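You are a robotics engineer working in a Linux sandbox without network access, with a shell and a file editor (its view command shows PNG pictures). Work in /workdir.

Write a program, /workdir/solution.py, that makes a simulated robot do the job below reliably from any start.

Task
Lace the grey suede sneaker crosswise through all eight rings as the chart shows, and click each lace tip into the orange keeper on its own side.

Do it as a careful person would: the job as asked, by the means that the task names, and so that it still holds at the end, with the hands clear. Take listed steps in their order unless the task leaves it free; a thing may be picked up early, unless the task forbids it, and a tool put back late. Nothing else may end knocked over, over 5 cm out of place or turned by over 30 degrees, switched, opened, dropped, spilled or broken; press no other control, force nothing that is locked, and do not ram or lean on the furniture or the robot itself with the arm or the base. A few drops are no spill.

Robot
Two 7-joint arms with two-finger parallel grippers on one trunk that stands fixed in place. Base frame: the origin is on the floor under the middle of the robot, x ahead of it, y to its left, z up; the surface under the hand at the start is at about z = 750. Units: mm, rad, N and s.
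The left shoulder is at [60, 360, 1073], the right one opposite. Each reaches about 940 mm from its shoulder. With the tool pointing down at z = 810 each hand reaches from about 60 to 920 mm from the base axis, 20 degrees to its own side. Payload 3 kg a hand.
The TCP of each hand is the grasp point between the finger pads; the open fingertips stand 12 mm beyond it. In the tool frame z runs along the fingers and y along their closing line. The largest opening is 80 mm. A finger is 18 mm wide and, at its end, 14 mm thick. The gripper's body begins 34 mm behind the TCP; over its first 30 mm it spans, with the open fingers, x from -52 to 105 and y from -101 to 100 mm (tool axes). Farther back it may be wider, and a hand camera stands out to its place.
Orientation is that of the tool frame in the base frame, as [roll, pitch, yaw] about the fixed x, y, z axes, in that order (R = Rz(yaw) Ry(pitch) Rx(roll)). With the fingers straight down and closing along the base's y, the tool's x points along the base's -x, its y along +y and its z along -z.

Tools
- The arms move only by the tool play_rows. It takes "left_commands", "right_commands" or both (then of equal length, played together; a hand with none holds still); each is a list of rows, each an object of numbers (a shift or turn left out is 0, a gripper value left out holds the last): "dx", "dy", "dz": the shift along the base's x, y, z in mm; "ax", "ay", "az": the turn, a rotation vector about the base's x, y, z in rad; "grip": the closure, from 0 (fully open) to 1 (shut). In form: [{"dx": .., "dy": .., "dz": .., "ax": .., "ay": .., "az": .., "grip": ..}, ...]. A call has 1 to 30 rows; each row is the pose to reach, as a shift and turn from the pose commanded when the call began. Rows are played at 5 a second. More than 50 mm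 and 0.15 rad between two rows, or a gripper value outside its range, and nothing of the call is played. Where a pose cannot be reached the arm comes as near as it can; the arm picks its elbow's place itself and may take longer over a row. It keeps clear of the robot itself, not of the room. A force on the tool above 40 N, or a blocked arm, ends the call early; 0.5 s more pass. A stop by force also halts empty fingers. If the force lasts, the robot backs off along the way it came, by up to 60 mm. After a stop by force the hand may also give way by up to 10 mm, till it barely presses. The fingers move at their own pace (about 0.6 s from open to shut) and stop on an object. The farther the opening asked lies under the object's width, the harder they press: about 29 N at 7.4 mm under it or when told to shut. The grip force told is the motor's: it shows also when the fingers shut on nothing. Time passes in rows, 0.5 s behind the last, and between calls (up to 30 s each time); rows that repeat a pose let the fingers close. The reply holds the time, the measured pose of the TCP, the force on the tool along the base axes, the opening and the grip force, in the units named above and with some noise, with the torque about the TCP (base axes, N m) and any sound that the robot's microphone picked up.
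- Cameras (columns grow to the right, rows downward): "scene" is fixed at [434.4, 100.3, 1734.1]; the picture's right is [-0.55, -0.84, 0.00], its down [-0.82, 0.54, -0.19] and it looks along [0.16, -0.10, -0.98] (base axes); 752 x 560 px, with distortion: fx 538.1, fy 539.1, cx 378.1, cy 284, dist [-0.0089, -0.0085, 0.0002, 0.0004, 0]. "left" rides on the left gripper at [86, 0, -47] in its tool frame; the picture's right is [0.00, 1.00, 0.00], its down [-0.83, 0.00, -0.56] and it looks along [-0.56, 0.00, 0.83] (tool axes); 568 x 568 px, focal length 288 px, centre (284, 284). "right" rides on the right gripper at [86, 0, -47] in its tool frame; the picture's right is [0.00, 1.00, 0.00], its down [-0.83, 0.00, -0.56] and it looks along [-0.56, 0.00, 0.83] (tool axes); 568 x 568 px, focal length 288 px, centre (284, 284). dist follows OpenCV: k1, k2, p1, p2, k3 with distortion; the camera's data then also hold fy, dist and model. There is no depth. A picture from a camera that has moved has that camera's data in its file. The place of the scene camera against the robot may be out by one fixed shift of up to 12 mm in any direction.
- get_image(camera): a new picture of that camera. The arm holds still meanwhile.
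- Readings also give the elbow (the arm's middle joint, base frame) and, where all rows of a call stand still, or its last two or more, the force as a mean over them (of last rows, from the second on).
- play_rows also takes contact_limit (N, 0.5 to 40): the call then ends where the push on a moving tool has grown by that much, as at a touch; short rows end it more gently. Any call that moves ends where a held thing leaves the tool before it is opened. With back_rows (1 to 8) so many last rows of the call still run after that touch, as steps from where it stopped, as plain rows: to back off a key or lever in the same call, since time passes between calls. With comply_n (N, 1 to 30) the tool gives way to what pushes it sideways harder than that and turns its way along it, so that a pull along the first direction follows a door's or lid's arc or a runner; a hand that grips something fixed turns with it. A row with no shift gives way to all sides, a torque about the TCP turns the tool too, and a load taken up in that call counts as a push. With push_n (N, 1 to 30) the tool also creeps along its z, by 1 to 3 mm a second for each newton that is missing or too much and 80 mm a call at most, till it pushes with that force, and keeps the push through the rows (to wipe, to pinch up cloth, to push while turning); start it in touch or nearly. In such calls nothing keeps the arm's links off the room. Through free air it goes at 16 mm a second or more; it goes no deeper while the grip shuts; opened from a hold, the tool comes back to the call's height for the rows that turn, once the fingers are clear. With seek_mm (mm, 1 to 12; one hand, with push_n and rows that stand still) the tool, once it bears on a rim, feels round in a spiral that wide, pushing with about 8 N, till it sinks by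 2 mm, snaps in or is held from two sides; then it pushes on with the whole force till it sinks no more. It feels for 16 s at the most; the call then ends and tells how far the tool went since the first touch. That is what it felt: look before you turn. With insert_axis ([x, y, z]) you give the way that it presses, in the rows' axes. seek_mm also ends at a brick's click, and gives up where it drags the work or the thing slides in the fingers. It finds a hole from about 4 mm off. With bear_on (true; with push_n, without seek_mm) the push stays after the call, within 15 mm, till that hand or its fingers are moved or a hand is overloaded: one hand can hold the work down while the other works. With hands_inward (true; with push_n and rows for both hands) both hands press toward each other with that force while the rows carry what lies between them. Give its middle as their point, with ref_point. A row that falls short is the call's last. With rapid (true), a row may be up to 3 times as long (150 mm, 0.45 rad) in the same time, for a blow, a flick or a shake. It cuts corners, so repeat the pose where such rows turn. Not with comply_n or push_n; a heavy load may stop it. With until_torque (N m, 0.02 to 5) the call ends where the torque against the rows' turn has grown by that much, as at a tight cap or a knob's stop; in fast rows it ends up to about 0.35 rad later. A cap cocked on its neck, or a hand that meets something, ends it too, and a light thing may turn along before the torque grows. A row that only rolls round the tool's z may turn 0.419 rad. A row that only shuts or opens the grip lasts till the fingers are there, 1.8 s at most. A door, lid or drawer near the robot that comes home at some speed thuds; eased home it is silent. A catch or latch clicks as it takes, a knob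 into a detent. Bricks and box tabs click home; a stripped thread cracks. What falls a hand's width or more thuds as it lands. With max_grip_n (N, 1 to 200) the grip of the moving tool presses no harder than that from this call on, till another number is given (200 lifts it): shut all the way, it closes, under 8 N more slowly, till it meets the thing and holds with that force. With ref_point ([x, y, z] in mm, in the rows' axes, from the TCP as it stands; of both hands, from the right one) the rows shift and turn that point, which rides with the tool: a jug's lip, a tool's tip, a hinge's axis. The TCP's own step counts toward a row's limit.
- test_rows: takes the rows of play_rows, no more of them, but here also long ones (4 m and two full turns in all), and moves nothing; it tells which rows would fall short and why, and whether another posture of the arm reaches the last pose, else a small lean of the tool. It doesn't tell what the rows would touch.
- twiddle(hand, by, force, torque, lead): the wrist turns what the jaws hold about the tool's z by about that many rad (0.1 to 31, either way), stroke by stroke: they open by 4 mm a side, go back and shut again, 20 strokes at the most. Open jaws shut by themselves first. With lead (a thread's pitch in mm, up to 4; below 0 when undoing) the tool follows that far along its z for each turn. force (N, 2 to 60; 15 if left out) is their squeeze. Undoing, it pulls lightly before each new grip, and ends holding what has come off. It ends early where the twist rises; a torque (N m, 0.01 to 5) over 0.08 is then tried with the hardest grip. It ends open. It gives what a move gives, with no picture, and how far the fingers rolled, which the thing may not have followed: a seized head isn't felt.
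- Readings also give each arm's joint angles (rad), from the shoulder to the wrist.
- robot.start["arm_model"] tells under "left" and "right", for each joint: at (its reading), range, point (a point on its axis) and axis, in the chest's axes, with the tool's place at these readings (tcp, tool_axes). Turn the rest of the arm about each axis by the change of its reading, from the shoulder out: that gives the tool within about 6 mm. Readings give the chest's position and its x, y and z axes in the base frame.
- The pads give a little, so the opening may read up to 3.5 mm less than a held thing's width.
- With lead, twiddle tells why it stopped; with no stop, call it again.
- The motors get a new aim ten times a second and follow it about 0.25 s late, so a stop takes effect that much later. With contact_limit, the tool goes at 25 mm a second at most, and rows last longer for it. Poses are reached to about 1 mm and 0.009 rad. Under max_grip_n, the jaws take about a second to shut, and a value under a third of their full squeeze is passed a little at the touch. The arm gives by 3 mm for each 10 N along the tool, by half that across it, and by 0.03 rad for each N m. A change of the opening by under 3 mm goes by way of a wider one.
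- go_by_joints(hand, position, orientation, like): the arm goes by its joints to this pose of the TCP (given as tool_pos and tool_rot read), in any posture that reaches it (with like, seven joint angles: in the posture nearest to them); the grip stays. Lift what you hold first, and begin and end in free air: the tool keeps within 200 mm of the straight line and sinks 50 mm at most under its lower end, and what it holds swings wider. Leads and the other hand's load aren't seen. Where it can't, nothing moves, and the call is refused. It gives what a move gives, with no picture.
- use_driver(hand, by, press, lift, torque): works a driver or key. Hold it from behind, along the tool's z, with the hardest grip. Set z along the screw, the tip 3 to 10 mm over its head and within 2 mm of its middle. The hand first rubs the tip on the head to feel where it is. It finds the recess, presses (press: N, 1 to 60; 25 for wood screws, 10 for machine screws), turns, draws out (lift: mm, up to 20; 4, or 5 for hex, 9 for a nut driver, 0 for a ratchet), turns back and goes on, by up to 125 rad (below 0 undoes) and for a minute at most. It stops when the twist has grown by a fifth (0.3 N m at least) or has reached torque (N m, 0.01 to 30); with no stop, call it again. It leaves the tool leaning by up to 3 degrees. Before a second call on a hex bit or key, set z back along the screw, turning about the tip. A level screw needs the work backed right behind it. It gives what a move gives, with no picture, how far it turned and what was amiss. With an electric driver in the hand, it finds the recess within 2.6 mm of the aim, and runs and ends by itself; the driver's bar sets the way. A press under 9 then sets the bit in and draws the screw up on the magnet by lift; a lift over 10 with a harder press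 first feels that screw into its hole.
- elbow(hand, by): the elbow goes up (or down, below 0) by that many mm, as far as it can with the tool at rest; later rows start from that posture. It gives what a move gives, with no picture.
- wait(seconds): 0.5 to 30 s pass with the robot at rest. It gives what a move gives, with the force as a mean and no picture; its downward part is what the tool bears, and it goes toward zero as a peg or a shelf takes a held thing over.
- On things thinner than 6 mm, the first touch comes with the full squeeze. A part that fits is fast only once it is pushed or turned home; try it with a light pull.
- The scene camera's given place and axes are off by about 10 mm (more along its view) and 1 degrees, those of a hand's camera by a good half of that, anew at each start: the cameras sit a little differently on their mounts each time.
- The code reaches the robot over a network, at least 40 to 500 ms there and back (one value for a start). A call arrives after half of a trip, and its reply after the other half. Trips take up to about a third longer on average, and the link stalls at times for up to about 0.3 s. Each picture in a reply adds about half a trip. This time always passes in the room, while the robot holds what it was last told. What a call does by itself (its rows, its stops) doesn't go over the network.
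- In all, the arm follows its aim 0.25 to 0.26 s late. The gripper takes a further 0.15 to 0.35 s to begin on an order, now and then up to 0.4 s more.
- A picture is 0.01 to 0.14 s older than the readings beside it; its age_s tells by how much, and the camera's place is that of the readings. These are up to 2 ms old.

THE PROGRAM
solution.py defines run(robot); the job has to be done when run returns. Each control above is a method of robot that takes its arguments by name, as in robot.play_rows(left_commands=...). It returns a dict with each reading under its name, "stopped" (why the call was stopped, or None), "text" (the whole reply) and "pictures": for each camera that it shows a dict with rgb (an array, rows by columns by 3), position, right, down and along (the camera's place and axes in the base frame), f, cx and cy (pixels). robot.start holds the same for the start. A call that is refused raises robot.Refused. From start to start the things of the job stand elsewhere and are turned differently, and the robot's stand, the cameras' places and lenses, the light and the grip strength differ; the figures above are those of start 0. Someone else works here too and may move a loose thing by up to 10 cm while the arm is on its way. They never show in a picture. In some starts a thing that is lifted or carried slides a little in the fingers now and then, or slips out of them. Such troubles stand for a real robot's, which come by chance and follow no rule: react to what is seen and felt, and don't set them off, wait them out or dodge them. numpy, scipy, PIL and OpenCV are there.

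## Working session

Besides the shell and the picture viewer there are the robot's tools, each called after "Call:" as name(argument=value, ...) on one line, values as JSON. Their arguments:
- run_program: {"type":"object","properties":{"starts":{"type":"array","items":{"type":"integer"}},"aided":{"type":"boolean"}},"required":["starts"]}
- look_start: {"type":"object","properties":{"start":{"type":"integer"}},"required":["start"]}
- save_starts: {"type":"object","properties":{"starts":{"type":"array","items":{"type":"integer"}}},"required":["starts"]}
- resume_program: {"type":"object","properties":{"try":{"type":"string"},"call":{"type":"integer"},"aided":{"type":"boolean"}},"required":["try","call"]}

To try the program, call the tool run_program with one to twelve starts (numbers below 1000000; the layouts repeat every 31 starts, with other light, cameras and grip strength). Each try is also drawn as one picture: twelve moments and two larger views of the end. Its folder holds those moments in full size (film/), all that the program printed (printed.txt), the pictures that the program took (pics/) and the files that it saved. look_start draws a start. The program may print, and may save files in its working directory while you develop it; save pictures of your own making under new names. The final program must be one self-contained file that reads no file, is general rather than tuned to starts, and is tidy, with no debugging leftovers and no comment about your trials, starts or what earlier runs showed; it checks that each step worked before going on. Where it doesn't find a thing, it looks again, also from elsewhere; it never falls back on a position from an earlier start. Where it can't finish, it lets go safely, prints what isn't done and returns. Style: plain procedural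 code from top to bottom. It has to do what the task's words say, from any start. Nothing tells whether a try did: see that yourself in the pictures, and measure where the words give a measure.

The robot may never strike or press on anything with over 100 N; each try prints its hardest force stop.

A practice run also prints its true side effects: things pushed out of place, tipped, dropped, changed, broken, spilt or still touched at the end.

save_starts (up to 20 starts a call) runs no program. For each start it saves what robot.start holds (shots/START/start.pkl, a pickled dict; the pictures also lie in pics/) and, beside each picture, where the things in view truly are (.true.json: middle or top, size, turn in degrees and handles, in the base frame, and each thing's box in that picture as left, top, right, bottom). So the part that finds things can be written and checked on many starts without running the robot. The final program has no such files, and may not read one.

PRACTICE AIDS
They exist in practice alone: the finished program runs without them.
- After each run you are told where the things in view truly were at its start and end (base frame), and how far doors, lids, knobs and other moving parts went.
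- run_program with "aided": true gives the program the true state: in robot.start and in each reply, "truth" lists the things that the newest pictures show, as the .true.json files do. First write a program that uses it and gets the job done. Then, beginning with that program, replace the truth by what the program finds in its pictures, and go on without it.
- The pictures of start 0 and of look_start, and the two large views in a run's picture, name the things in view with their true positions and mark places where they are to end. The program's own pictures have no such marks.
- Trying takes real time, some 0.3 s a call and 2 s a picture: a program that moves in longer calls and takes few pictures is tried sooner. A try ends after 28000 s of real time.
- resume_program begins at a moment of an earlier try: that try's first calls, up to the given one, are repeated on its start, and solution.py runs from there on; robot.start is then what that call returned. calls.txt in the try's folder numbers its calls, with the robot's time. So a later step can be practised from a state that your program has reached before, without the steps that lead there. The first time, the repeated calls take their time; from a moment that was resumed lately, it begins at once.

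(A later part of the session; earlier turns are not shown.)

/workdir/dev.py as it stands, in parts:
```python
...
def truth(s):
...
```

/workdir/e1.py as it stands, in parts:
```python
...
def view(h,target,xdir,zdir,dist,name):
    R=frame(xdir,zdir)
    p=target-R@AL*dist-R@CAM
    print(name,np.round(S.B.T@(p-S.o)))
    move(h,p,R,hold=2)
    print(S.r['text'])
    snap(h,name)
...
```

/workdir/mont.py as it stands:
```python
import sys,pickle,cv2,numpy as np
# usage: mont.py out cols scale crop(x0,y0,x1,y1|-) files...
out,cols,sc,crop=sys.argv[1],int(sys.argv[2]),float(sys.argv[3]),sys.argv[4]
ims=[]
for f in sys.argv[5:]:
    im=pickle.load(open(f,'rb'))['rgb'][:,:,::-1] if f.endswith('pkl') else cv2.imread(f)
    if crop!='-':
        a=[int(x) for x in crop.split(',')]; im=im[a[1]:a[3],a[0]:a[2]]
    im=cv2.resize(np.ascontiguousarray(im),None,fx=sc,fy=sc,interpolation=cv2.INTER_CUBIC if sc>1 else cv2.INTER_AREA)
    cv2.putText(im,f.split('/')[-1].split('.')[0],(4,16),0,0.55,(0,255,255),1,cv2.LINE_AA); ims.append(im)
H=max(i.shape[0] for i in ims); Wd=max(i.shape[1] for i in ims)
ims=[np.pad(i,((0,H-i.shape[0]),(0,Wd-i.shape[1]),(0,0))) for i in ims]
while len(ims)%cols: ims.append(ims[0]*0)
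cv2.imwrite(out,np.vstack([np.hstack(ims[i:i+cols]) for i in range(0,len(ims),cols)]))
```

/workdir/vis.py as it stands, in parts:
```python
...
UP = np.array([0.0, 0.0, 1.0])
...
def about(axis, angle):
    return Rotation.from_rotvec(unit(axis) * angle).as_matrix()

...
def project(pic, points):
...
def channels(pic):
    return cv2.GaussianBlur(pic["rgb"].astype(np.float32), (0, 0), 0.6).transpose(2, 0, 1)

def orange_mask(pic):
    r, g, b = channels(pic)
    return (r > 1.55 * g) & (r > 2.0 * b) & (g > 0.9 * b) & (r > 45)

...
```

```bash
cd /workdir && cat > tmp/carve.py <<'EOF'
import sys; sys.path.insert(0,'.'); sys.path.insert(0,'tmp')
from cal import *
full=pickle.load(open('tmp/full.pkl','rb'))
us=np.arange(-220,141,4.); vs=np.arange(-72,73,2.); zs=np.arange(1,135,2.)
G=np.stack(np.meshgrid(us,vs,zs,indexing='ij'),-1); cnt=np.zeros(G.shape[:3])
for s,(x,pics) in full.items():
    ax=about(UP,x[10]); Pw=x[7:10]+(G-[0,0,125])@ax.T
    for p in pics:
        r,g,b=channels(p); m=cv2.erode(((g>1.15*r+2)&(g>1.03*b)&(g>45)).astype(np.uint8),np.ones((2,2),np.uint8))
        q=np.round(project(p,Pw)).astype(int); ok=(q>=0).all(-1)&(q<568).all(-1)
        cnt[ok]+=m[q[ok][:,1],q[ok][:,0]]
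occ=cnt<2
np.save('tmp/occ.npy',occ)
H=(occ*zs).max(2)
print('  u ',' '.join('%4d'%v for v in vs[6:-6:3]))
for i in range(0,len(us),3): print('%4d'%us[i],' '.join('%4d'%h for h in H[i,6:-6:3]))
EOF
python tmp/carve.py
```

```text
  u   -60  -54  -48  -42  -36  -30  -24  -18  -12   -6    0    6   12   18   24   30   36   42   48   54   60
-220  133  133  133  133  133  133  133  133  133  133  133  133  133  133  133  133    0    0    0    0    0
-208  133  133  133  133  133  133  133  133  133  133  133    0    0    0    0    0    0    0    0    0    0
-196  133  133  133    0  133  133    0    0    7   13   17   17   13    5    0    0    0    0    0    0    0
-184  133    0    0    0    0   15   31   41   45   45   45   45   43   41   35   23    5    0    0    0    0
-172    0    0    0    0   27   43   49   53   55   55   57   55   55   53   47   41   29    3    0    0    0
-160    0    0    0   31   45   51   57   61   65   67   67   65   63   61   57   51   45   33    0    0    0
-148    0    0   19   43   53   61   65   71   75   77   77   75   73   69   63   57   51   45   23    0    0
-136    9   17   37   53   59   67   73   79   83   87   87   85   81   75   69   63   57   53   39   13   11
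-124    0    0   47   65   73   75   79   87   93   97   95   91   85   79   75   75   71   57   45   19    0
-112    0   31   51   65   75   85   89   93   99  105  103   97   97   91   83   79   67   59   51   33    0
-100    0   35   55   67   73   87   97  103  105  113  111  107   97   99   95   85   73   63   53   37    0
 -88    0   35   57   69   81   87   97  107  117  121  115  115  107   93   87   79   81   67   57   37    0
 -76    0   29   59   71   85   97  105  109  121  125  115  109  111   99  103   95   77   69   57   35    0
 -64    0    0   57   73   83   91  101  117  125  127  129  121  113   99   93   87   81   73   59   23    0
 -52    0    0   55   75   91  105  113  121  129  129  123  115  117  117  111  105   85   73   57   23    0
 -40    0    0   49   73   87   97  107  117  129  133  133  125  113  105   99   93   85   73   53   11    0
 -28    0    0   33   71   89  107  117  119  129  133  133  127  119  113  117  111   89   73   45    1    0
 -16    0    0   13   69   87   97  107  117  127  133  131  123  117  111  103   97   87   71   39    0    0
  -4    0    0    0   65   87  101  121  131  133  133  133  133  133  129  123  101   87   69   31    0    0
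   8    0    0    0   63   87  103  121  127  129  133  129  127  127  127  121   99   87   67   35    0    0
  20    0    0    0   61   85   95  103  111  121  131  127  119  113  107   99   93   85   63   21    0    0
  32    0    0    0   55   79   89  101  111  121  131  125  119  111  105   99   91   81   61   17    0    0
  44    0    0    0   53   75   91  101  111  121  131  125  117  111  103   97   91   77   59   15    0    0
  56    0    0    0   49   73   91  101  111  121  131  127  119  111  105   99   91   77   57   11    0    0
  68    0    0    0   35   71   89  101  111  119  127  127  119  113  105   99   91   73   47    0    0    0
  80    0    0    0    0   63   85   97  107  115  121  121  117  113  105   99   85   69   23    0    0    0
  92    0    0    0    0   25   69   89  101  107  113  113  113  107  101   91   71   31    0    0    0    0
 104    0    0    0    0    0    0   21   63   89  101  103  103   95   73   37    0    0    0    0    0    0
 116    0    0    0    0    0    0    0    0    0    0    7   33   25    0    0    0    0    0    0    0    0
 128    0    0    0    0    0    0    0    0    0    0    0    0    0    0    0    0    0    0    0    0    0
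 140    0    0    0    0    0    0    0    0    0    0    0    0    0    0    0    0    0    0    0    0    0
```

```bash
cd /workdir && for d in runs/00[4-7]*; do echo $d $(ls $d | grep pkl | tr '\n' ' '); done; cat e3.py; cat e4.py
```

```text
runs/004_start0 a0.pkl a1.pkl a2.pkl a3.pkl a4.pkl a5.pkl a6.pkl a7.pkl a8.pkl s.pkl
runs/005_start0 h0.pkl h1.pkl h2.pkl h3.pkl h4.pkl h5.pkl h6.pkl h7.pkl hl.pkl
runs/006_start0 b0.pkl b1.pkl b2.pkl b3.pkl b4.pkl b5.pkl b6.pkl b7.pkl b8.pkl
runs/006_start1 b0.pkl b1.pkl b2.pkl b3.pkl b4.pkl b5.pkl b6.pkl b7.pkl b8.pkl
runs/006_start14 b0.pkl b1.pkl b2.pkl b3.pkl b4.pkl b5.pkl b6.pkl b7.pkl b8.pkl
runs/006_start28 b0.pkl b1.pkl b2.pkl b3.pkl b4.pkl b5.pkl b6.pkl b7.pkl b8.pkl
runs/007_start14 c0.pkl c2.pkl c5.pkl c8.pkl c9.pkl cs.pkl d0.pkl d1.pkl
np.set_printoptions(precision=1,suppress=True)
RU=[-59.3,-33.2,-7.2,18.8]; RZ=[81.4,91.2,99.8,106.1]
def tips():
    out=[]
    for t in S.robot.get_image(camera=S.h)['truth']:
        if 'tip' in t['name']: out.append((S.B.T@(np.array(t['centre'])-S.o),t['yaw']-S.yaw,t['tilt'],t['foot_top_z']))
    return out
def log(n):
    h=S.h; p,R=pose(h)
    print(n,'t',S.r['clock'],'p',S.B.T@(p-S.o),'err',p-S.cmd[h][0],'F',S.r[h+'_force'],'w',S.r[h+'_grip_width'],S.r[h+'_gripper_force'],[ (S.B.T@(np.array(t['centre'])-S.o),t['yaw']-S.yaw,t['tilt']) for t in S.r.get('truth',[]) if 'tip' in t['name']])
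def G(w): return 1-w/80
def run(robot):
    init(robot); shoe_truth()
    S.yaw=[x for x in robot.start['truth'] if 'sneaker' in x['name']][0]['yaw']
    mode={-153:'io',-148:'oi',-144:'io',-146:'oi'}[int(S.yaw)]
    h=S.h='left'
    p,R=S.cmd['right']; move('right',p+[-100,-150,60])
    t=[x for x in robot.start['truth'] if 'tip' in x['name']]
    t=min(t,key=lambda x:(np.array(x['centre'])-S.o)@S.B[:,1])
    c=np.array(t['centre']); c[2]=752.5
    d=D(-1,0,0); rear=c-18*d
    g=rear+d*4
    x=Rot.from_rotvec(Z*np.radians(20)).apply(d)
    R=frame(x,-Z); off=np.array([5,0,9.])
    move(h,g-R@off+Z*200,R,grip=G(25)); log('over')
    move(h,g-R@off+Z*20,R,hold=2); log('near'); snap(h,'b0')
    move(h,g-R@off,R,step=8,hold=2); log('down')
    move(h,g-R@off,R,grip=1,hold=4); log('shut'); snap(h,'b1')
    move(h,g-R@off+Z*130,R,step=20); log('lift'); snap(h,'b2'); log('lift')
    s=1 if mode=='io' else -1
    R=frame(D(0,s,0),D(0.3,0,-1))
    ring=W(RU[0],28,RZ[0])
    def at(dv,dz,du=0): return ring+D(du,s*dv,dz)-R@np.array([9,0,9.])
    if mode=='io':
        move(h,W(-70,-100,130),frame(D(0,s,0),-Z),step=25); log('turn'); snap(h,'b3')
    else:
        move(h,W(-70,0,150),frame(D(-1,0,0),-Z),step=25)
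        move(h,W(-70,120,130),frame(D(0,s,0),-Z),step=25); log('turn'); snap(h,'b3')
    move(h,at(-33,20),R,step=20); log('above')
    move(h,at(-33,0),R,step=6,hold=2); log('before'); snap(h,'b4')
    move(h,at(-3,0),R,step=5,hold=2); log('in'); snap(h,'b5')
    move(h,at(-3,0),R,grip=G(16),hold=4); log('open'); snap(h,'b6')
    move(h,at(-3,30),R,step=8,hold=2); log('up'); snap(h,'b7')
    move(h,at(-3,50),frame(D(-1,0,0),-Z),step=8,hold=2); log('up'); snap(h,'b8'); log('end')
def run(robot):
    init(robot); shoe_truth()
    h=S.h='left'
    R=frame(D(0,1,0),D(0.3,0,-1))
    ring=W(RU[0],28,RZ[0])
    g=ring+D(0,20,-6)-R@np.array([0,0,7.])
    move(h,g+Z*30,R,grip=G(16)); log('over')
    for i in range(3):
        S.r=robot.wait(seconds=0.5); log('wait')
    for i in range(4):
        move(h,g+Z*30,R,hold=0); log('corr')
    move(h,g,R,step=10); log('down')
    for i in range(3):
        move(h,g,R,hold=0); log('corr')
    grip(h,0); log('shut'); snap(h,'c0')
    move(h,g+D(0,30,5),R,step=8); log('pull')
    d=unit(D(0,1,1)); q=g+D(0,30,5)
    for k in range(1,12):
        move(h,q+d*40*k,R,step=20,hold=2,contact_limit=5); log('pull')
        if k in(2,5,8): snap(h,'c%d'%k)
        if S.r['stopped']: break
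    snap(h,'c9'); snap('scene','cs'); log('taut')
    p,_=pose(h)
    move(h,p+d*15,R,step=3,hold=3,contact_limit=12); snap(h,'d0');log('more')
    move(h,p-d*30,R); snap(h,'d1'); log('back')
```

```bash
cd /workdir && python mont.py tmp/a.png 5 1.2 134,200,434,500 runs/006_start0/b{0,2,4,5,7}.pkl runs/006_start14/b{0,2,4,5,7}.pkl runs/006_start28/b{0,2,4,5,7}.pkl
```

```text
(no output)
```

View /workdir/tmp/a.png

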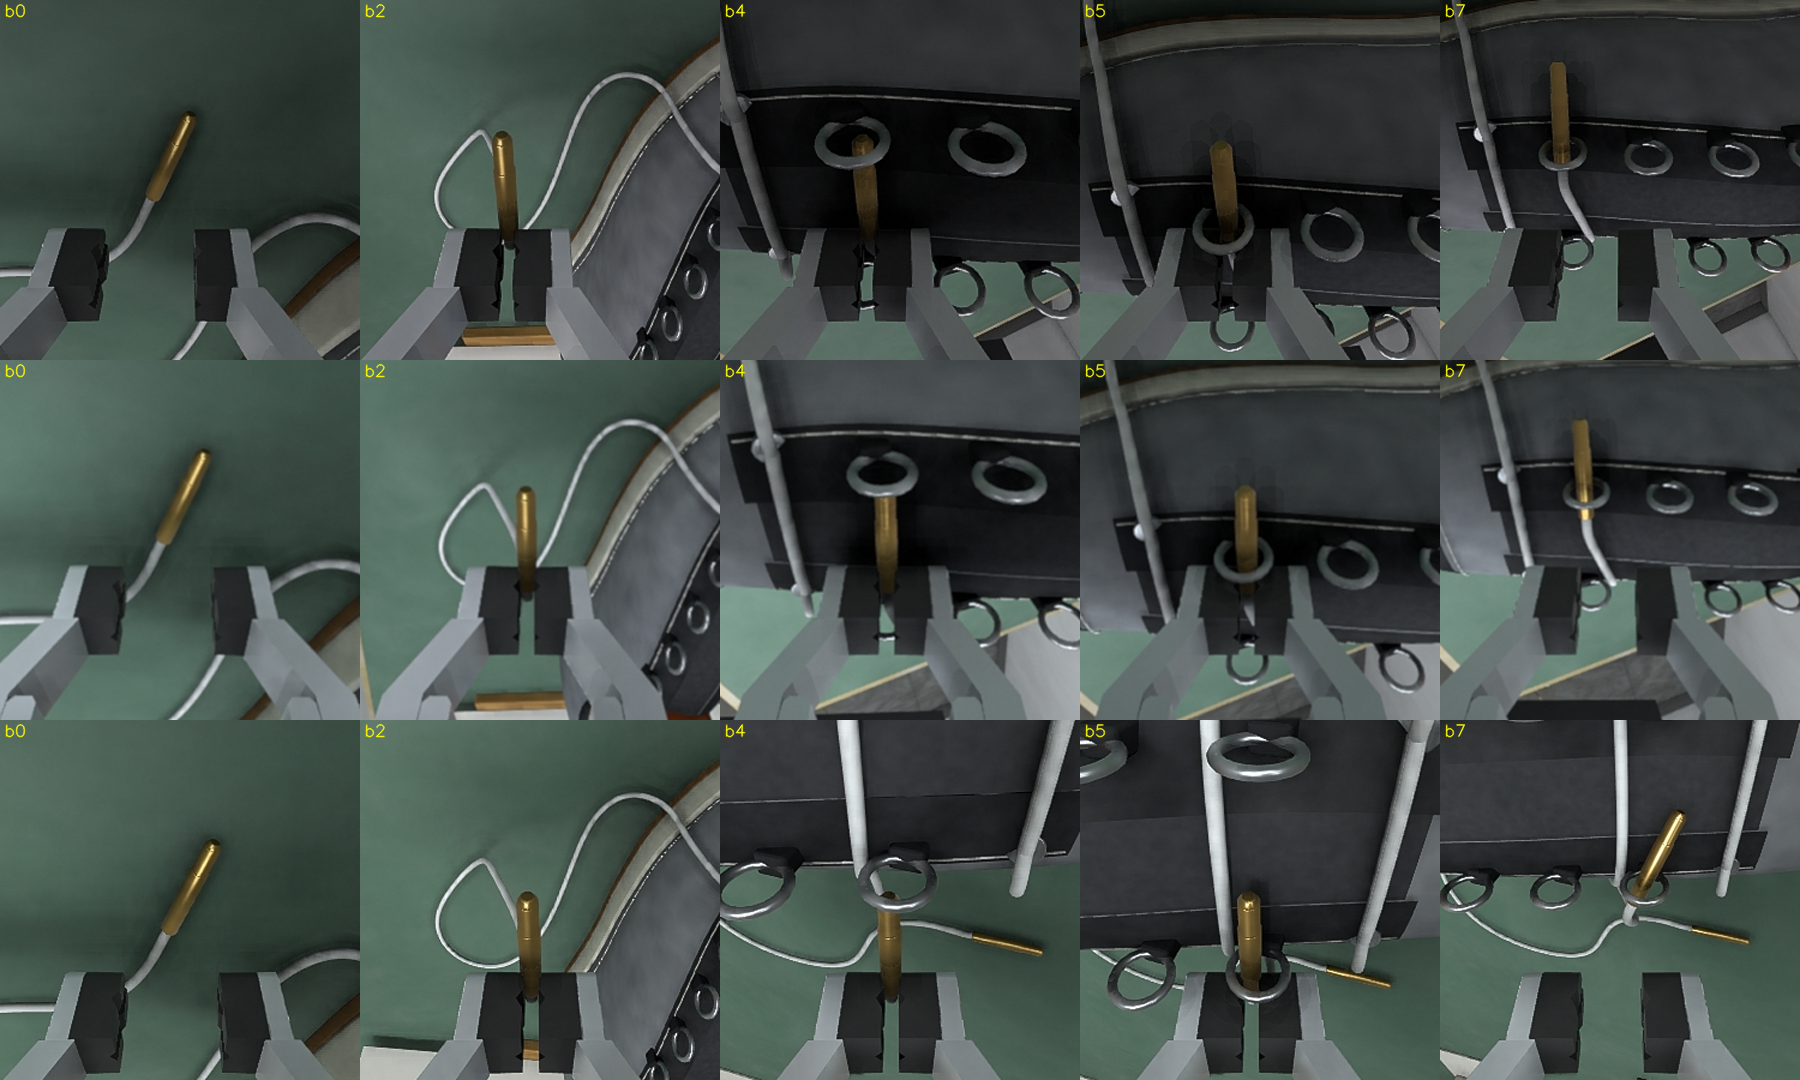

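```bash
cd /workdir && cat > tmp/kbox.py <<'EOF'
import sys; sys.path.insert(0,'.'); sys.path.insert(0,'tmp')
from cal import *
import itertools
full=pickle.load(open('tmp/full.pkl','rb'))
# silhouette extremes of the orange block -> box
data=[]
for s,(x,pics) in full.items():
    ax=about(UP,x[10])
    for p in pics:
        n,lab,st,c=cv2.connectedComponentsWithStats(orange_mask(p).astype(np.uint8))
        i=min(range(1,n),key=lambda i:np.linalg.norm(c[i]-project(p,x[7:10]))+(1000 if st[i,4]<200 else 0))
        ys,xs=np.nonzero(lab==i); t=np.linspace(0,2*np.pi,16,endpoint=False); Dd=np.c_[np.cos(t),np.sin(t)]
        data.append((p,x,ax,Dd,(np.c_[xs,ys]@Dd.T).max(0)+0.3))
def res(b):
    C=np.array(list(itertools.product((b[0],b[1]),(-b[2],b[2]),(b[3]-125,b[4]-125))))
    return np.concatenate([(project(p,x[7:10]+C@ax.T)@Dd.T).max(0)-e for p,x,ax,Dd,e in data])
r=least_squares(res,[-10,10,23,108,125],loss='soft_l1'); print(r.x,np.median(np.abs(r.fun)))
EOF
python tmp/kbox.py; python mont.py tmp/a.png 3 1 - runs/004_start0/a{6,7,8}.pkl runs/005_start0/h{0,3,5}.pkl
```

```text
[ -8.77   8.43  22.41 104.38 123.14] 0.5926087032090095
```

View /workdir/tmp/a.png

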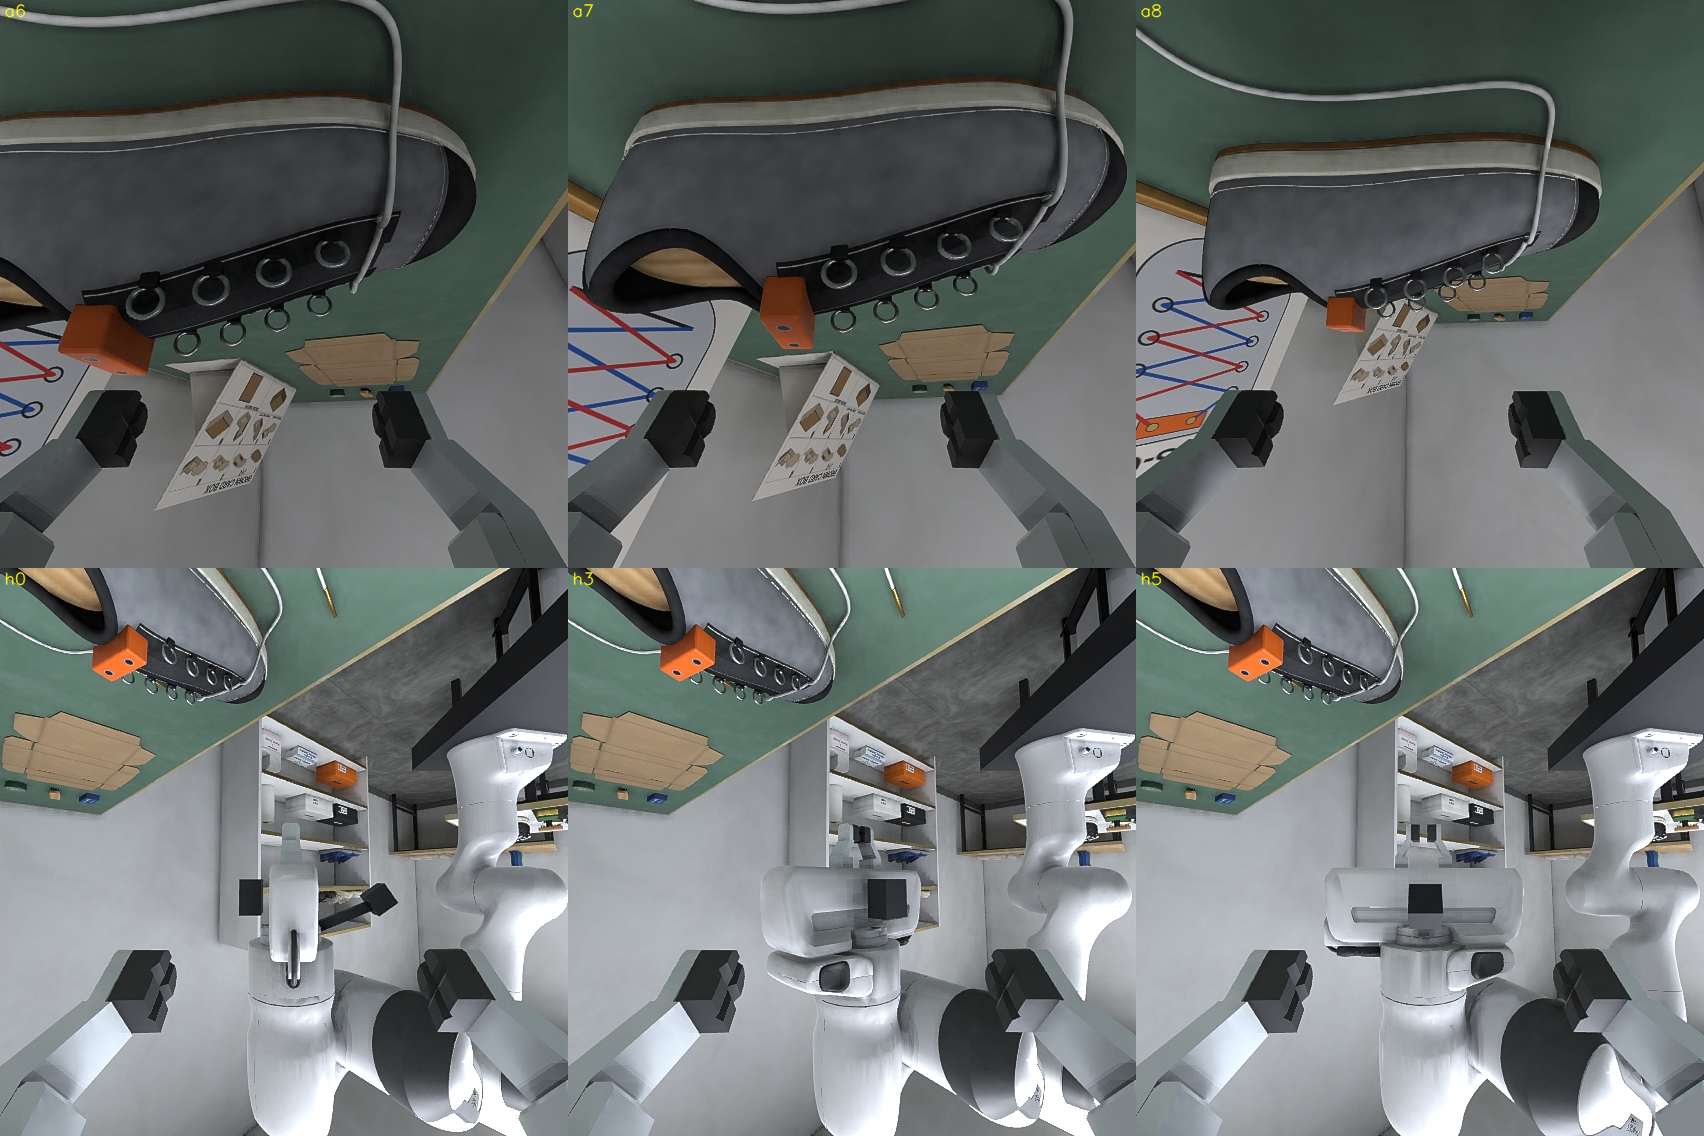

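```bash
cd /workdir && cat > tmp/chart.py <<'EOF'
import sys; sys.path.insert(0,'.'); sys.path.insert(0,'tmp')
from cal import *
import json
for s in range(31):
    o,B,a=dev.truth(s); K=o+B@[42.5,0,0]
    t=sum((json.load(open(f'shots/{s}/pics/000_{c}.true.json'))['things'] for c in('scene','left','right')),[])
    c=[x for x in t if 'chart' in x['name']]
    rad={h:(np.degrees(np.arctan2(K[1]-y,K[0]-60)-a).round(),np.hypot(K[0]-60,K[1]-y).round()) for h,y in(('l',360),('r',-360))}
    if c:
        c=c[0]; y=np.radians(c['yaw']); ex=np.array([np.cos(y),np.sin(y),0]); ey=np.cross(UP,ex)
        cs=[(B.T@(np.array(c['centre'])+i*210*ex+j*75*ey-K))[:2].round() for i in(-1,1) for j in(-1,1)]
        cs=sorted(cs,key=lambda p:p[0]); 
    print(s,K[:2].round(),round(np.degrees(a)),{k:tuple(map(int,v)) for k,v in rad.items()},[tuple(map(int,p)) for p in cs[:3]] if c else None)
full=pickle.load(open('tmp/full.pkl','rb'))
for s,(x,pics) in full.items():
    px=[]
    for p in pics:
        r,g,b=channels(p); m=(r-b>0.25*r+3)&(g>0.55*r)&(g<1.02*r)
        for v in(-135,135):
            q=project(p,x[7:10]+about(UP,x[10])@[-140,v,-122])
            n,lab,st,c=cv2.connectedComponentsWithStats(m.astype(np.uint8))
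            for i in range(1,n):
                if np.linalg.norm(c[i]-q)<15 and 60<st[i,4]<800:
                    k=cv2.erode((lab==i).astype(np.uint8),np.ones((3,3),np.uint8))>0; px.append(np.c_[r[k],g[k]/r[k],b[k]/r[k]])
    px=np.vstack(px); print(s,len(px),np.percentile(px,[2,50,98],axis=0).T.round(2).tolist())
EOF
python tmp/chart.py
```

```text
0 [658. -69.] -63 {'l': (27, 736), 'r': (89, 665)} [(81, 198), (213, 268), (278, -173)]
1 [ 657. -119.] -58 {'l': (19, 765), 'r': (80, 643)} [(179, 254), (231, -163), (328, 272)]
2 [ 583. -163.] -32 {'l': (-13, 739), 'r': (53, 559)} [(82, -237), (219, 161), (224, -285)]
3 [711. -51.] -35 {'l': (3, 770), 'r': (60, 720)} None
4 [ 620. -140.] -66 {'l': (24, 751), 'r': (87, 602)} [(28, 333), (154, 414), (257, -20)]
5 [ 702. -101.] -45 {'l': (9, 790), 'r': (67, 692)} [(196, 171), (283, -240), (343, 202)]
6 [680.  19.] -28 {'l': (-1, 707), 'r': (59, 726)} [(203, 181), (203, -239), (353, 181)]
7 [ 661. -227.] -39 {'l': (-5, 840), 'r': (52, 616)} None
8 [ 670. -217.] -42 {'l': (-1, 840), 'r': (55, 626)} None
9 [745.  -6.] -37 {'l': (9, 776), 'r': (64, 771)} None
10 [692. -77.] -37 {'l': (2, 768), 'r': (61, 693)} [(129, -249), (194, 166), (277, -273)]
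11 [ 676. -127.] -29 {'l': (-9, 785), 'r': (50, 659)} None
12 [ 636. -186.] -67 {'l': (24, 793), 'r': (84, 601)} None
13 [ 647. -249.] -62 {'l': (16, 845), 'r': (73, 597)} [(210, 280), (217, -140), (360, 282)]
14 [ 640. -116.] -54 {'l': (15, 751), 'r': (77, 629)} [(137, 228), (273, 292), (314, -152)]
15 [657. -43.] -33 {'l': (-1, 720), 'r': (61, 676)} [(140, -327), (220, 85), (288, -356)]
16 [718.  45.] -32 {'l': (6, 729), 'r': (64, 773)} [(208, -336), (274, 79), (356, -359)]
17 [ 588. -185.] -27 {'l': (-19, 759), 'r': (45, 556)} [(106, -282), (245, -338), (263, 108)]
18 [748.  22.] -27 {'l': (1, 767), 'r': (56, 787)} [(111, -199), (245, -264), (295, 179)]
19 [676.  14.] -67 {'l': (38, 706), 'r': (98, 720)} [(118, 313), (227, -92), (263, 352)]
20 [728. -76.] -32 {'l': (-1, 798), 'r': (55, 726)} None
21 [777.   5.] -20 {'l': (-6, 800), 'r': (47, 805)} [(55, -333), (182, -413), (277, 23)]
22 [634. -58.] -43 {'l': (7, 710), 'r': (71, 649)} [(184, 323), (191, -97), (334, 326)]
23 [699. -44.] -35 {'l': (3, 756), 'r': (61, 713)} None
24 [620. -64.] -37 {'l': (0, 702), 'r': (65, 634)} None
25 [ 707. -252.] -67 {'l': (24, 890), 'r': (76, 656)} None
26 [732.  21.] -32 {'l': (5, 752), 'r': (62, 773)} [(178, -327), (208, 92), (328, -338)]
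27 [602. -48.] -30 {'l': (-7, 678), 'r': (60, 625)} [(127, -256), (214, 154), (274, -288)]
28 [ 672. -139.] -56 {'l': (17, 790), 'r': (76, 650)} [(136, 211), (209, -203), (284, 237)]
29 [699. -46.] -29 {'l': (-3, 757), 'r': (55, 712)} None
30 [717.  40.] -47 {'l': (21, 731), 'r': (78, 769)} [(218, -190), (269, 227), (367, -208)]
0 1631 [[52.01, 95.7, 177.7], [0.79, 0.84, 0.92], [0.33, 0.48, 0.67]]
7 1540 [[67.5, 166.32, 236.35], [0.79, 0.86, 0.97], [0.34, 0.55, 0.7]]
9 904 [[59.74, 120.05, 171.4], [0.83, 0.88, 0.95], [0.37, 0.54, 0.68]]
13 888 [[64.05, 129.44, 200.21], [0.83, 0.88, 0.95], [0.38, 0.55, 0.67]]
16 689 [[70.44, 147.47, 228.81], [0.82, 0.88, 0.96], [0.36, 0.56, 0.7]]
21 1046 [[69.1, 157.06, 226.35], [0.85, 0.9, 0.96], [0.36, 0.56, 0.7]]
25 1198 [[68.03, 121.66, 196.67], [0.81, 0.87, 0.95], [0.36, 0.52, 0.67]]
30 569 [[67.05, 127.07, 221.49], [0.86, 0.9, 0.97], [0.36, 0.52, 0.7]]
12 1255 [[72.86, 126.24, 217.01], [0.81, 0.86, 0.94], [0.38, 0.53, 0.67]]
22 1198 [[66.09, 130.84, 200.04], [0.8, 0.85, 0.93], [0.33, 0.51, 0.63]]
17 1656 [[69.36, 161.76, 230.95], [0.79, 0.87, 0.94], [0.35, 0.55, 0.7]]
28 932 [[69.82, 134.59, 195.88], [0.84, 0.88, 0.94], [0.39, 0.55, 0.64]]
```

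```bash
cd /workdir && cat > p1.py <<'EOF'
"""Lace the sneaker criss-cross and click both lace tips into the keeper.

One arm does the work. All planning is in the shoe's frame: its origin lies on the table under
the middle of the keeper, with axes toward the heel, to the left of that, and up. Lengths are mm.
"""
import itertools
from types import SimpleNamespace

import cv2
import numpy as np
from scipy import ndimage
from scipy.optimize import least_squares
from scipy.spatial.transform import Rotation

HEEL, LEFT, UP = np.eye(3)
FINGERS_DOWN = np.diag([1.0, -1.0, -1.0])

# The sneaker and its lace.
TABLE_HEIGHT = 750.0
KEEPER = np.array([0.0, 0.0, 125.0])
HOLE_OFFSET = 13.0
ROWS = np.array([[-126.0, 28.0, 66.0],  # where the lace leaves the toe bar, then the four rings
                 [-103.2, 28.0, 80.7], [-77.1, 28.0, 90.5], [-51.1, 28.0, 99.1], [-25.1, 28.0, 105.4]])
OUTLINE_ALONG = (-197, -182, -155, -126, -103, -50, -20, 0, 55, 92, 110)
OUTLINE_HALF_WIDTH = (1, 35, 48, 54, 56, 53, 47, 46, 46, 36, 1)
OUTLINE_TOP = (20, 40, 54, 66, 73, 91, 99, 108, 110, 116, 116)
TIP_LENGTH, TIP_RADIUS = 36.0, 2.5
END_LENGTH = 560.0

# The robot.
PAD_HALF, FINGER_END, FINGER_THICKNESS = 9.0, 12.3, 14.0
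CAMERA_MOUNT = np.array([86.0, 0.0, -47.0])
FLANGE_BACK, WRIST_OFFSET, WRIST_REACH = 207.0, 88.0, 705.0
TRAVEL_HEIGHT = 165.0


class Trouble(Exception):
    """A step did not go as planned."""


# ---------------------------------------------------------------- geometry

def unit(vector):
    return np.asarray(vector, float) / np.linalg.norm(vector)


def level(vector):
    return unit([vector[0], vector[1], 1e-9] * np.array([1, 1, 0]) + [1e-9, 0, 0])


def about(axis, degrees):
    return Rotation.from_rotvec(unit(axis) * np.radians(degrees)).as_matrix()


def hand_axes(ahead, fingers=-UP):
    """Tool axes with x along `ahead` and the fingers as nearly along `fingers` as that allows."""
    x = unit(ahead)
    z = unit(fingers - x * np.dot(fingers, x))
    return np.column_stack([x, np.cross(z, x), z])


def row_point(row, side):
    return ROWS[row] * [1, side, 1]


def grid(*ranges):
    return np.array(list(itertools.product(*ranges)), float)


def shoe_height(points):
    along, across = points[..., 0], np.abs(points[..., 1])
    half = np.interp(along, OUTLINE_ALONG, OUTLINE_HALF_WIDTH, left=1e-3, right=1e-3)
    height = np.interp(along, OUTLINE_ALONG, OUTLINE_TOP) * np.clip(1 - (across / half) ** 4, 0, 1) ** 0.4
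    for u, v, z in ROWS[1:]:
        height = np.where((abs(along - u) < 9) & (abs(across - v) < 3), z + 9, height)
    return np.where((abs(along) < 10) & (across < 24), KEEPER[2], height)


BODY = np.vstack([grid((-20, -10, 0, 10, 20), range(-100, 101, 5), (-34,)),
                  grid((-31, 31), range(-100, 101, 5), (-48,)),
                  grid((-52, -42), range(-20, 21, 5), (-48, -85)),
                  grid((45, 60, 75, 90, 105), range(-20, 21, 5), (-40,)),
                  grid((105,), range(-20, 21, 5), (-75,))])


def body_is_clear(position, axes, margin=5.0):
    """Whether the hand's body stays off the table, the shoe and the chart behind the heel."""
    points = position + BODY @ axes.T
    near = np.max([shoe_height(points + shift) for shift in (margin * LEFT, -margin * LEFT)], axis=0)
    return bool(np.all(points[:, 2] > near + margin) and np.all(points[:, 0] + 0.6 * abs(points[:, 1]) < 200))


# ---------------------------------------------------------------- moving the arm

def pose(job):
    position = np.array(job.reading[job.hand + "_tool_pos"], float)
    axes = Rotation.from_euler("xyz", job.reading[job.hand + "_tool_rot"]).as_matrix()
    return job.axes.T @ (position - job.origin), job.axes.T @ axes


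def shoulder(job):
    return job.axes.T @ (job.shoulder - job.origin)


def lean_and_yaw(job, position, axes):
    """Split an orientation into its lean and its yaw, and tell how far the wrist is from its stops.

    The last joint cannot turn all the way round, so yaw is counted from the middle of its gap.
    """
    lean = np.cross(-UP, axes[:, 2])
    lean *= np.arctan2(np.linalg.norm(lean), -axes[2, 2]) / max(np.linalg.norm(lean), 1e-9)
    ahead = Rotation.from_rotvec(-lean).apply(axes[:, 0])
    outward = position - shoulder(job)
    gap = np.arctan2(outward[1], outward[0]) + np.radians(-45 if job.hand == "left" else 52)
    turned = (np.arctan2(ahead[1], ahead[0]) - gap) % (2 * np.pi)
    return lean, gap + turned, np.degrees(min(turned, 2 * np.pi - turned))


def wrist_distance(job, position, axes):
    flange = position - FLANGE_BACK * axes[:, 2] - shoulder(job)
    along = flange @ axes[:, 2]
    return np.hypot(along, np.linalg.norm(flange - along * axes[:, 2]) - WRIST_OFFSET)


def in_reach(job, position, axes):
    return wrist_distance(job, position, axes) < WRIST_REACH and lean_and_yaw(job, position, axes)[2] > 20


def brought_in_reach(job, position, axes):
    while wrist_distance(job, position, axes) > WRIST_REACH:
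        position = position + 5 * level(shoulder(job) - position)
    return position


def play(job, rows, **options):
    job.reading = job.robot.play_rows(**{job.hand + "_commands": rows}, **options)
    return job.reading["stopped"]


def travel(job, *stops, step=35.0, opening=None, may_stop=False, **options):
    """Move through the given (position, axes) poses; returns why the move ended early, if it did."""
    position, axes = pose(job)
    path = []
    for target, target_axes in stops:
        lean, yaw, _ = lean_and_yaw(job, position, axes)
        target_lean, target_yaw, _ = lean_and_yaw(job, target, target_axes)
        turn = abs(target_yaw - yaw) + np.linalg.norm(target_lean - lean)
        count = int(np.ceil(max(np.linalg.norm(target - position) / step, turn / 0.125, 1)))
        for t in np.arange(1, count + 1) / count:
            tilted = Rotation.from_rotvec(lean + t * (target_lean - lean)).as_matrix()
            turned = about(UP, np.degrees(yaw + t * (target_yaw - yaw)))
            path.append((position + t * (target - position), tilted @ turned @ FINGERS_DOWN))
        position, axes = target, target_axes
    path.append(path[-1])
    while path:
        position, axes = pose(job)
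        rows, last = [], np.zeros(6)
        while path and len(rows) < 30:
            row = np.r_[job.axes @ (path[0][0] - position),
                        job.axes @ Rotation.from_matrix(path[0][1] @ axes.T).as_rotvec()]
            change = row - last
            excess = max(np.linalg.norm(change[:3]) / 48, np.linalg.norm(change[3:]) / 0.145)
            if rows and np.linalg.norm(row[3:]) > 2.6:
                break
            if excess > 1:
                last = last + change / np.ceil(excess)
            else:
                last, reached = row, path.pop(0)
            rows.append(dict(zip(("dx", "dy", "dz", "ax", "ay", "az"), map(float, last))))
        if opening is not None:
            rows[0]["grip"], opening = 1 - opening / 80, None
        stopped = play(job, rows, **options)
        if stopped:
            if may_stop:
                return stopped
            raise Trouble(f"the arm was stopped: {stopped}")
        if np.linalg.norm(pose(job)[0] - position - job.axes.T @ last[:3]) > 25:
            raise Trouble("a pose was out of reach")
    return None


def settle(job, position, axes, point=np.zeros(3), tolerance=0.7):
    """Repeat a pose until the given point of the tool is where it should be."""
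    for _ in range(6):
        now, now_axes = pose(job)
        miss = np.linalg.norm(now + now_axes @ point - position - axes @ point)
        if miss < tolerance:
            return
        travel(job, (position, axes))
    if miss > 3:
        raise Trouble("the arm does not reach its pose")


def hop(job, position, axes, opening=None, height=TRAVEL_HEIGHT):
    """Go to a pose by way of a height at which the hand clears the shoe."""
    now, now_axes = pose(job)
    stops = [(position, axes)]
    if position[2] < height:
        stops.insert(0, (brought_in_reach(job, np.r_[position[:2], height], axes), axes))
    if now[2] < height - 10:
        stops.insert(0, (brought_in_reach(job, np.r_[now[:2], height], now_axes), now_axes))
    travel(job, *stops, opening=opening)


def set_opening(job, width):
    play(job, [{"grip": 1 - width / 80}])


def jaw_width(job):
    return job.reading[job.hand + "_grip_width"]


# ---------------------------------------------------------------- pictures

def as_view(job, picture):
    axes = job.axes.T @ np.column_stack([picture["right"], picture["down"], picture["along"]])
    red, green, blue = cv2.GaussianBlur(picture["rgb"].astype(np.float32), (0, 0), 0.6).transpose(2, 0, 1)
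    return SimpleNamespace(red=red, green=green, blue=blue, axes=axes,
                           position=job.axes.T @ (np.array(picture["position"], float) - job.origin),
                           focal=np.array([picture["f"], picture.get("fy", picture["f"])], float),
                           centre=np.array([picture["cx"], picture["cy"]], float) - 0.5)


def remounted(view, mount):
    """The view as seen from where the hand camera truly sits: a shift and a turn in its own axes."""
    axes = view.axes @ Rotation.from_rotvec(mount[3:]).as_matrix()
    return SimpleNamespace(**{**vars(view), "position": view.position + view.axes @ mount[:3], "axes": axes})


def look(job):
    return remounted(as_view(job, job.robot.get_image(camera=job.hand)["pictures"][job.hand]), job.mount)


def project(view, points):
    seen = (np.asarray(points, float) - view.position) @ view.axes
    return seen[..., :2] / np.maximum(seen[..., 2:], 1e-3) * view.focal + view.centre


def pixels_per_mm(view, point):
    return view.focal[0] / max((point - view.position) @ view.axes[:, 2], 20.0)


def ray(view, pixel):
    return unit(view.axes @ np.r_[(pixel - view.centre) / view.focal, 1.0])


def at_height(view, pixel, height):
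    direction = ray(view, pixel)
    return view.position + direction * (height - view.position[2]) / min(direction[2], -1e-3)


def sample(view, image, points, outside=0.0):
    pixels = project(view, points)
    return ndimage.map_coordinates(image.astype(np.float32), [pixels[..., 1], pixels[..., 0]], order=1, cval=outside)


def orange_mask(view):
    return (view.red > 1.55 * view.green) & (view.red > 2 * view.blue) & (view.green > 0.9 * view.blue) & (view.red > 45)


def table_mask(view):
    return (view.green > 1.08 * view.red + 1) & (view.green > 0.93 * view.blue) & (view.green > 18)


def brass_mask(view):
    return (view.red - view.blue > 0.27 * view.red + 3) & (view.green > 0.68 * view.red) & (view.green < 1.03 * view.red)


# ---------------------------------------------------------------- finding the shoe

def move_frame(job, shift, degrees):
    job.origin = job.origin + job.axes @ shift
    job.axes = job.axes @ about(UP, degrees)


def spot_shoe(view):
    """Rough place and direction of the shoe: an orange block with the shoe's colours around it."""
    orange, table = orange_mask(view), table_mask(view)
    if table.mean() < 0.03:
        return None
    dark = (np.maximum(view.red, view.green) < 0.75 * np.median(view.green[table])) & ~table
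    wood = (view.red > 1.1 * view.green) & (view.green > 1.1 * view.blue) & ~orange
    tongue = grid(range(-114, -24, 6), range(-24, 25, 6), (0,))
    tongue[:, 2] = 103 + 0.3 * tongue[:, 0]
    parts = [(dark, tongue), (dark, grid(range(-186, -162, 6), range(-18, 19, 6), (42,))),
             (wood, grid(range(36, 76, 6), range(-10, 11, 5), (75,))),
             (table, grid(range(-194, 107, 15), (-125, -105, 105, 125), (0,))),
             (~table, grid(range(-164, -43, 8), (-44, 44), (25,)))]
    angles = np.arange(-180, 180, 2)
    turns = np.array([about(UP, angle).T for angle in angles])
    count, _, stats, centres = cv2.connectedComponentsWithStats(orange.astype(np.uint8))
    best, best_score = None, 0.68
    for i in range(1, count):
        keeper = at_height(view, centres[i], KEEPER[2] - 4)
        if 450 < stats[i, 4] / pixels_per_mm(view, keeper) ** 2 < 5000:
            foot = keeper * [1, 1, 0]
            scores = np.mean([sample(view, mask, foot + points @ turns).mean(1) for mask, points in parts], axis=0)
            if scores.max() > best_score:
                best, best_score = (foot, angles[scores.argmax()]), scores.max()
    return best


def keeper_holes(view, reach=60.0):
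    """Pixels of the keeper's right and left hole, or None."""
    count, labels, stats, centres = cv2.connectedComponentsWithStats(orange_mask(view).astype(np.uint8))
    scale = pixels_per_mm(view, KEEPER)
    redness = view.red - (view.green + view.blue) / 2
    for i in range(1, count):
        if not 400 < stats[i, 4] / scale ** 2 < 6000:
            continue
        if np.linalg.norm(at_height(view, centres[i], KEEPER[2]) - KEEPER) > reach:
            continue
        gaps, gap_count = ndimage.label(ndimage.binary_fill_holes(labels == i) & (labels != i))
        holes = []
        for gap in (gaps == j + 1 for j in range(gap_count)):
            if 15 < gap.sum() / scale ** 2 < 110:
                near = ndimage.binary_dilation(gap, np.ones((5, 5)))
                orange = np.median(redness[ndimage.binary_dilation(near, np.ones((3, 3))) & ~near])
                weight = np.clip((0.8 * orange - redness) / (0.6 * orange), 0, 1) * near
                holes.append(np.array(ndimage.center_of_mass(weight)[::-1]))
        if len(holes) == 2:
            right, left = sorted(holes, key=lambda pixel: at_height(view, pixel, KEEPER[2])[1])
            span = np.linalg.norm(at_height(view, left, KEEPER[2]) - at_height(view, right, KEEPER[2]))
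            if abs(span - 2 * HOLE_OFFSET) < 5:
                return np.array([right, left])
    return None


def view_keeper(job, yaw=0, pitch=0, roll=0, back=130, aside=0, above=230):
    """Look down at the keeper, with the camera on the robot's side of the hand when yaw is 0."""
    upright = hand_axes(about(UP, yaw) @ level(shoulder(job)))
    axes = upright @ about([0, 1, 0], -pitch) @ about([1, 0, 0], roll)
    camera = KEEPER + upright @ [back, aside, -above]
    hop(job, brought_in_reach(job, camera - axes @ CAMERA_MOUNT, axes), axes, opening=80)
    return look(job)


def fit_keeper(sightings, fit_mount):
    """Shift and turn of the keeper (and of the camera on its mount) that explain the holes seen."""
    def misfit(x):
        holes = KEEPER + x[:3] + np.outer([-HOLE_OFFSET, HOLE_OFFSET], about(UP, x[3]) @ LEFT)
        errors = [(project(remounted(view, x[4:]), holes) - pixels).ravel() for view, pixels in sightings]
        firmness = 0.15 if fit_mount else 1000.0
        return np.r_[np.concatenate(errors), firmness * x[4:7] / 5, firmness * x[7:] / 0.01, firmness * x[2] / 5]
    fit = least_squares(misfit, np.zeros(10), x_scale="jac")
    return fit.x, np.abs(fit.fun[:-7]).max()


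def find_shoe(job):
    """Put the frame roughly on the shoe, from the hand camera or else from the scene camera."""
    for back, aside, above in ((150, 0, 260), (200, 120, 330), (200, -120, 330)):
        found = spot_shoe(view_keeper(job, back=back, aside=aside, above=above))
        if found:
            return move_frame(job, *found)
    park(job, job.hand)
    found = spot_shoe(as_view(job, job.robot.get_image(camera="scene")["pictures"]["scene"]))
    if not found:
        raise Trouble("the sneaker is not to be seen")
    return move_frame(job, *found)


def calibrate(job):
    """Measure the keeper's holes from all round: that gives the shoe's frame and the camera's mount."""
    way = 1 if job.hand == "left" else -1
    stations = [(0, 25, 0, 110, 0, 120), (65 * way, 0, -20 * way, 70, 30 * way, 140), (65 * way, 0, 0, 70, 0, 130),
                (0, 0, 0, 130, 0, 210), (-65 * way, 0, 20 * way, 70, -30 * way, 140), (-65 * way, 0, 0, 70, 0, 130),
                (-110 * way, 0, 0, 70, 0, 140)]
    for _ in range(3):
        job.mount = np.zeros(6)
        find_shoe(job)
        views = [view_keeper(job, *station) for station in stations]
        sightings = [(view, pixels) for view in views if (pixels := keeper_holes(view)) is not None]
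        if len(sightings) >= 6:
            fit, worst = fit_keeper(sightings, fit_mount=True)
            if worst < 1.5:
                job.mount = fit[4:]
                return move_frame(job, fit[:3], fit[3])
    raise Trouble("the keeper could not be measured")


def park(job, hand):
    """Draw an arm back beside its shoulder, clear of the table and of the other arm."""
    arm = SimpleNamespace(**{**vars(job), "hand": hand, "shoulder": shoulder_place(job.robot, hand)})
    place = arm.shoulder + [270, 160 if hand == "left" else -160, 80]
    hop(arm, job.axes.T @ (place - job.origin), job.axes.T @ hand_axes([-1, 0, 0]), height=300)
    job.reading = arm.reading


def shoulder_place(robot, hand):
    chest = np.array(robot.start["chest position"], float)
    return chest + np.array(robot.start["arm_model"][hand]["point"][0]) @ np.array(robot.start["chest axes"])


def begin(robot):
    """Find the shoe in the scene picture, choose the arm for it and draw the other one back."""
    job = SimpleNamespace(robot=robot, reading=robot.start, hand="left", shoulder=shoulder_place(robot, "left"),
                          origin=TABLE_HEIGHT * UP, axes=np.eye(3), mount=np.zeros(6), held=None)
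    found = spot_shoe(as_view(job, robot.start["pictures"]["scene"]))
    if not found:
        park(job, "left")
        park(job, "right")
        found = spot_shoe(as_view(job, robot.get_image(camera="scene")["pictures"]["scene"]))
    if not found:
        raise Trouble("the sneaker is not to be seen")
    move_frame(job, *found)
    left, right = (np.linalg.norm((shoulder_place(robot, hand) - job.origin)[:2]) for hand in ("left", "right"))
    job.hand = "left" if left < max(815, right) else "right"
    job.shoulder = shoulder_place(robot, job.hand)
    park(job, "right" if job.hand == "left" else "left")
    return job

EOF
python - <<'EOF'
import pickle
s=pickle.load(open('/workdir/shots/0/start.pkl','rb')); print([k for k in s], s['pictures']['scene'].keys())
EOF
sed -n 1,5p runs/008_start0/calls.txt; ls runs/008_start0/pics | head; cat runs/008_start0/pics/$(ls runs/008_start0/pics | grep json | sed -n 4p)
```

```text
['stopped', 'text', 'clock', 'left_tool_pos', 'left_tool_rot', 'left_force', 'left_moment', 'left_grip_width', 'left_gripper_force', 'left_joint angles', 'left_elbow', 'right_tool_pos', 'right_tool_rot', 'right_force', 'right_moment', 'right_grip_width', 'right_gripper_force', 'right_joint angles', 'right_elbow', 'chest position', 'chest axes', 'pictures', 'arm_model'] dict_keys(['position', 'right', 'down', 'along', 'f', 'cx', 'cy', 'fy', 'dist', 'model', 'age_s', 'rgb'])
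1 2.6 s play_rows
2 5.1 s play_rows
3 5.2 s get_image
4 7.0 s play_rows
5 7.1 s get_image
000_left.json
000_left.png
000_right.json
000_right.png
000_scene.json
000_scene.png
004_left.json
004_left.png
006_left.json
006_left.png
{"position": [554.1, 5.0, 1106.2], "right": [0.5821, 0.8131, -0.0], "down": [0.6714, -0.4806, 0.5641], "along": [0.4587, -0.3284, -0.8256], "f": 287.5, "cx": 284.0, "cy": 284.0, "age_s": 0.047}
```

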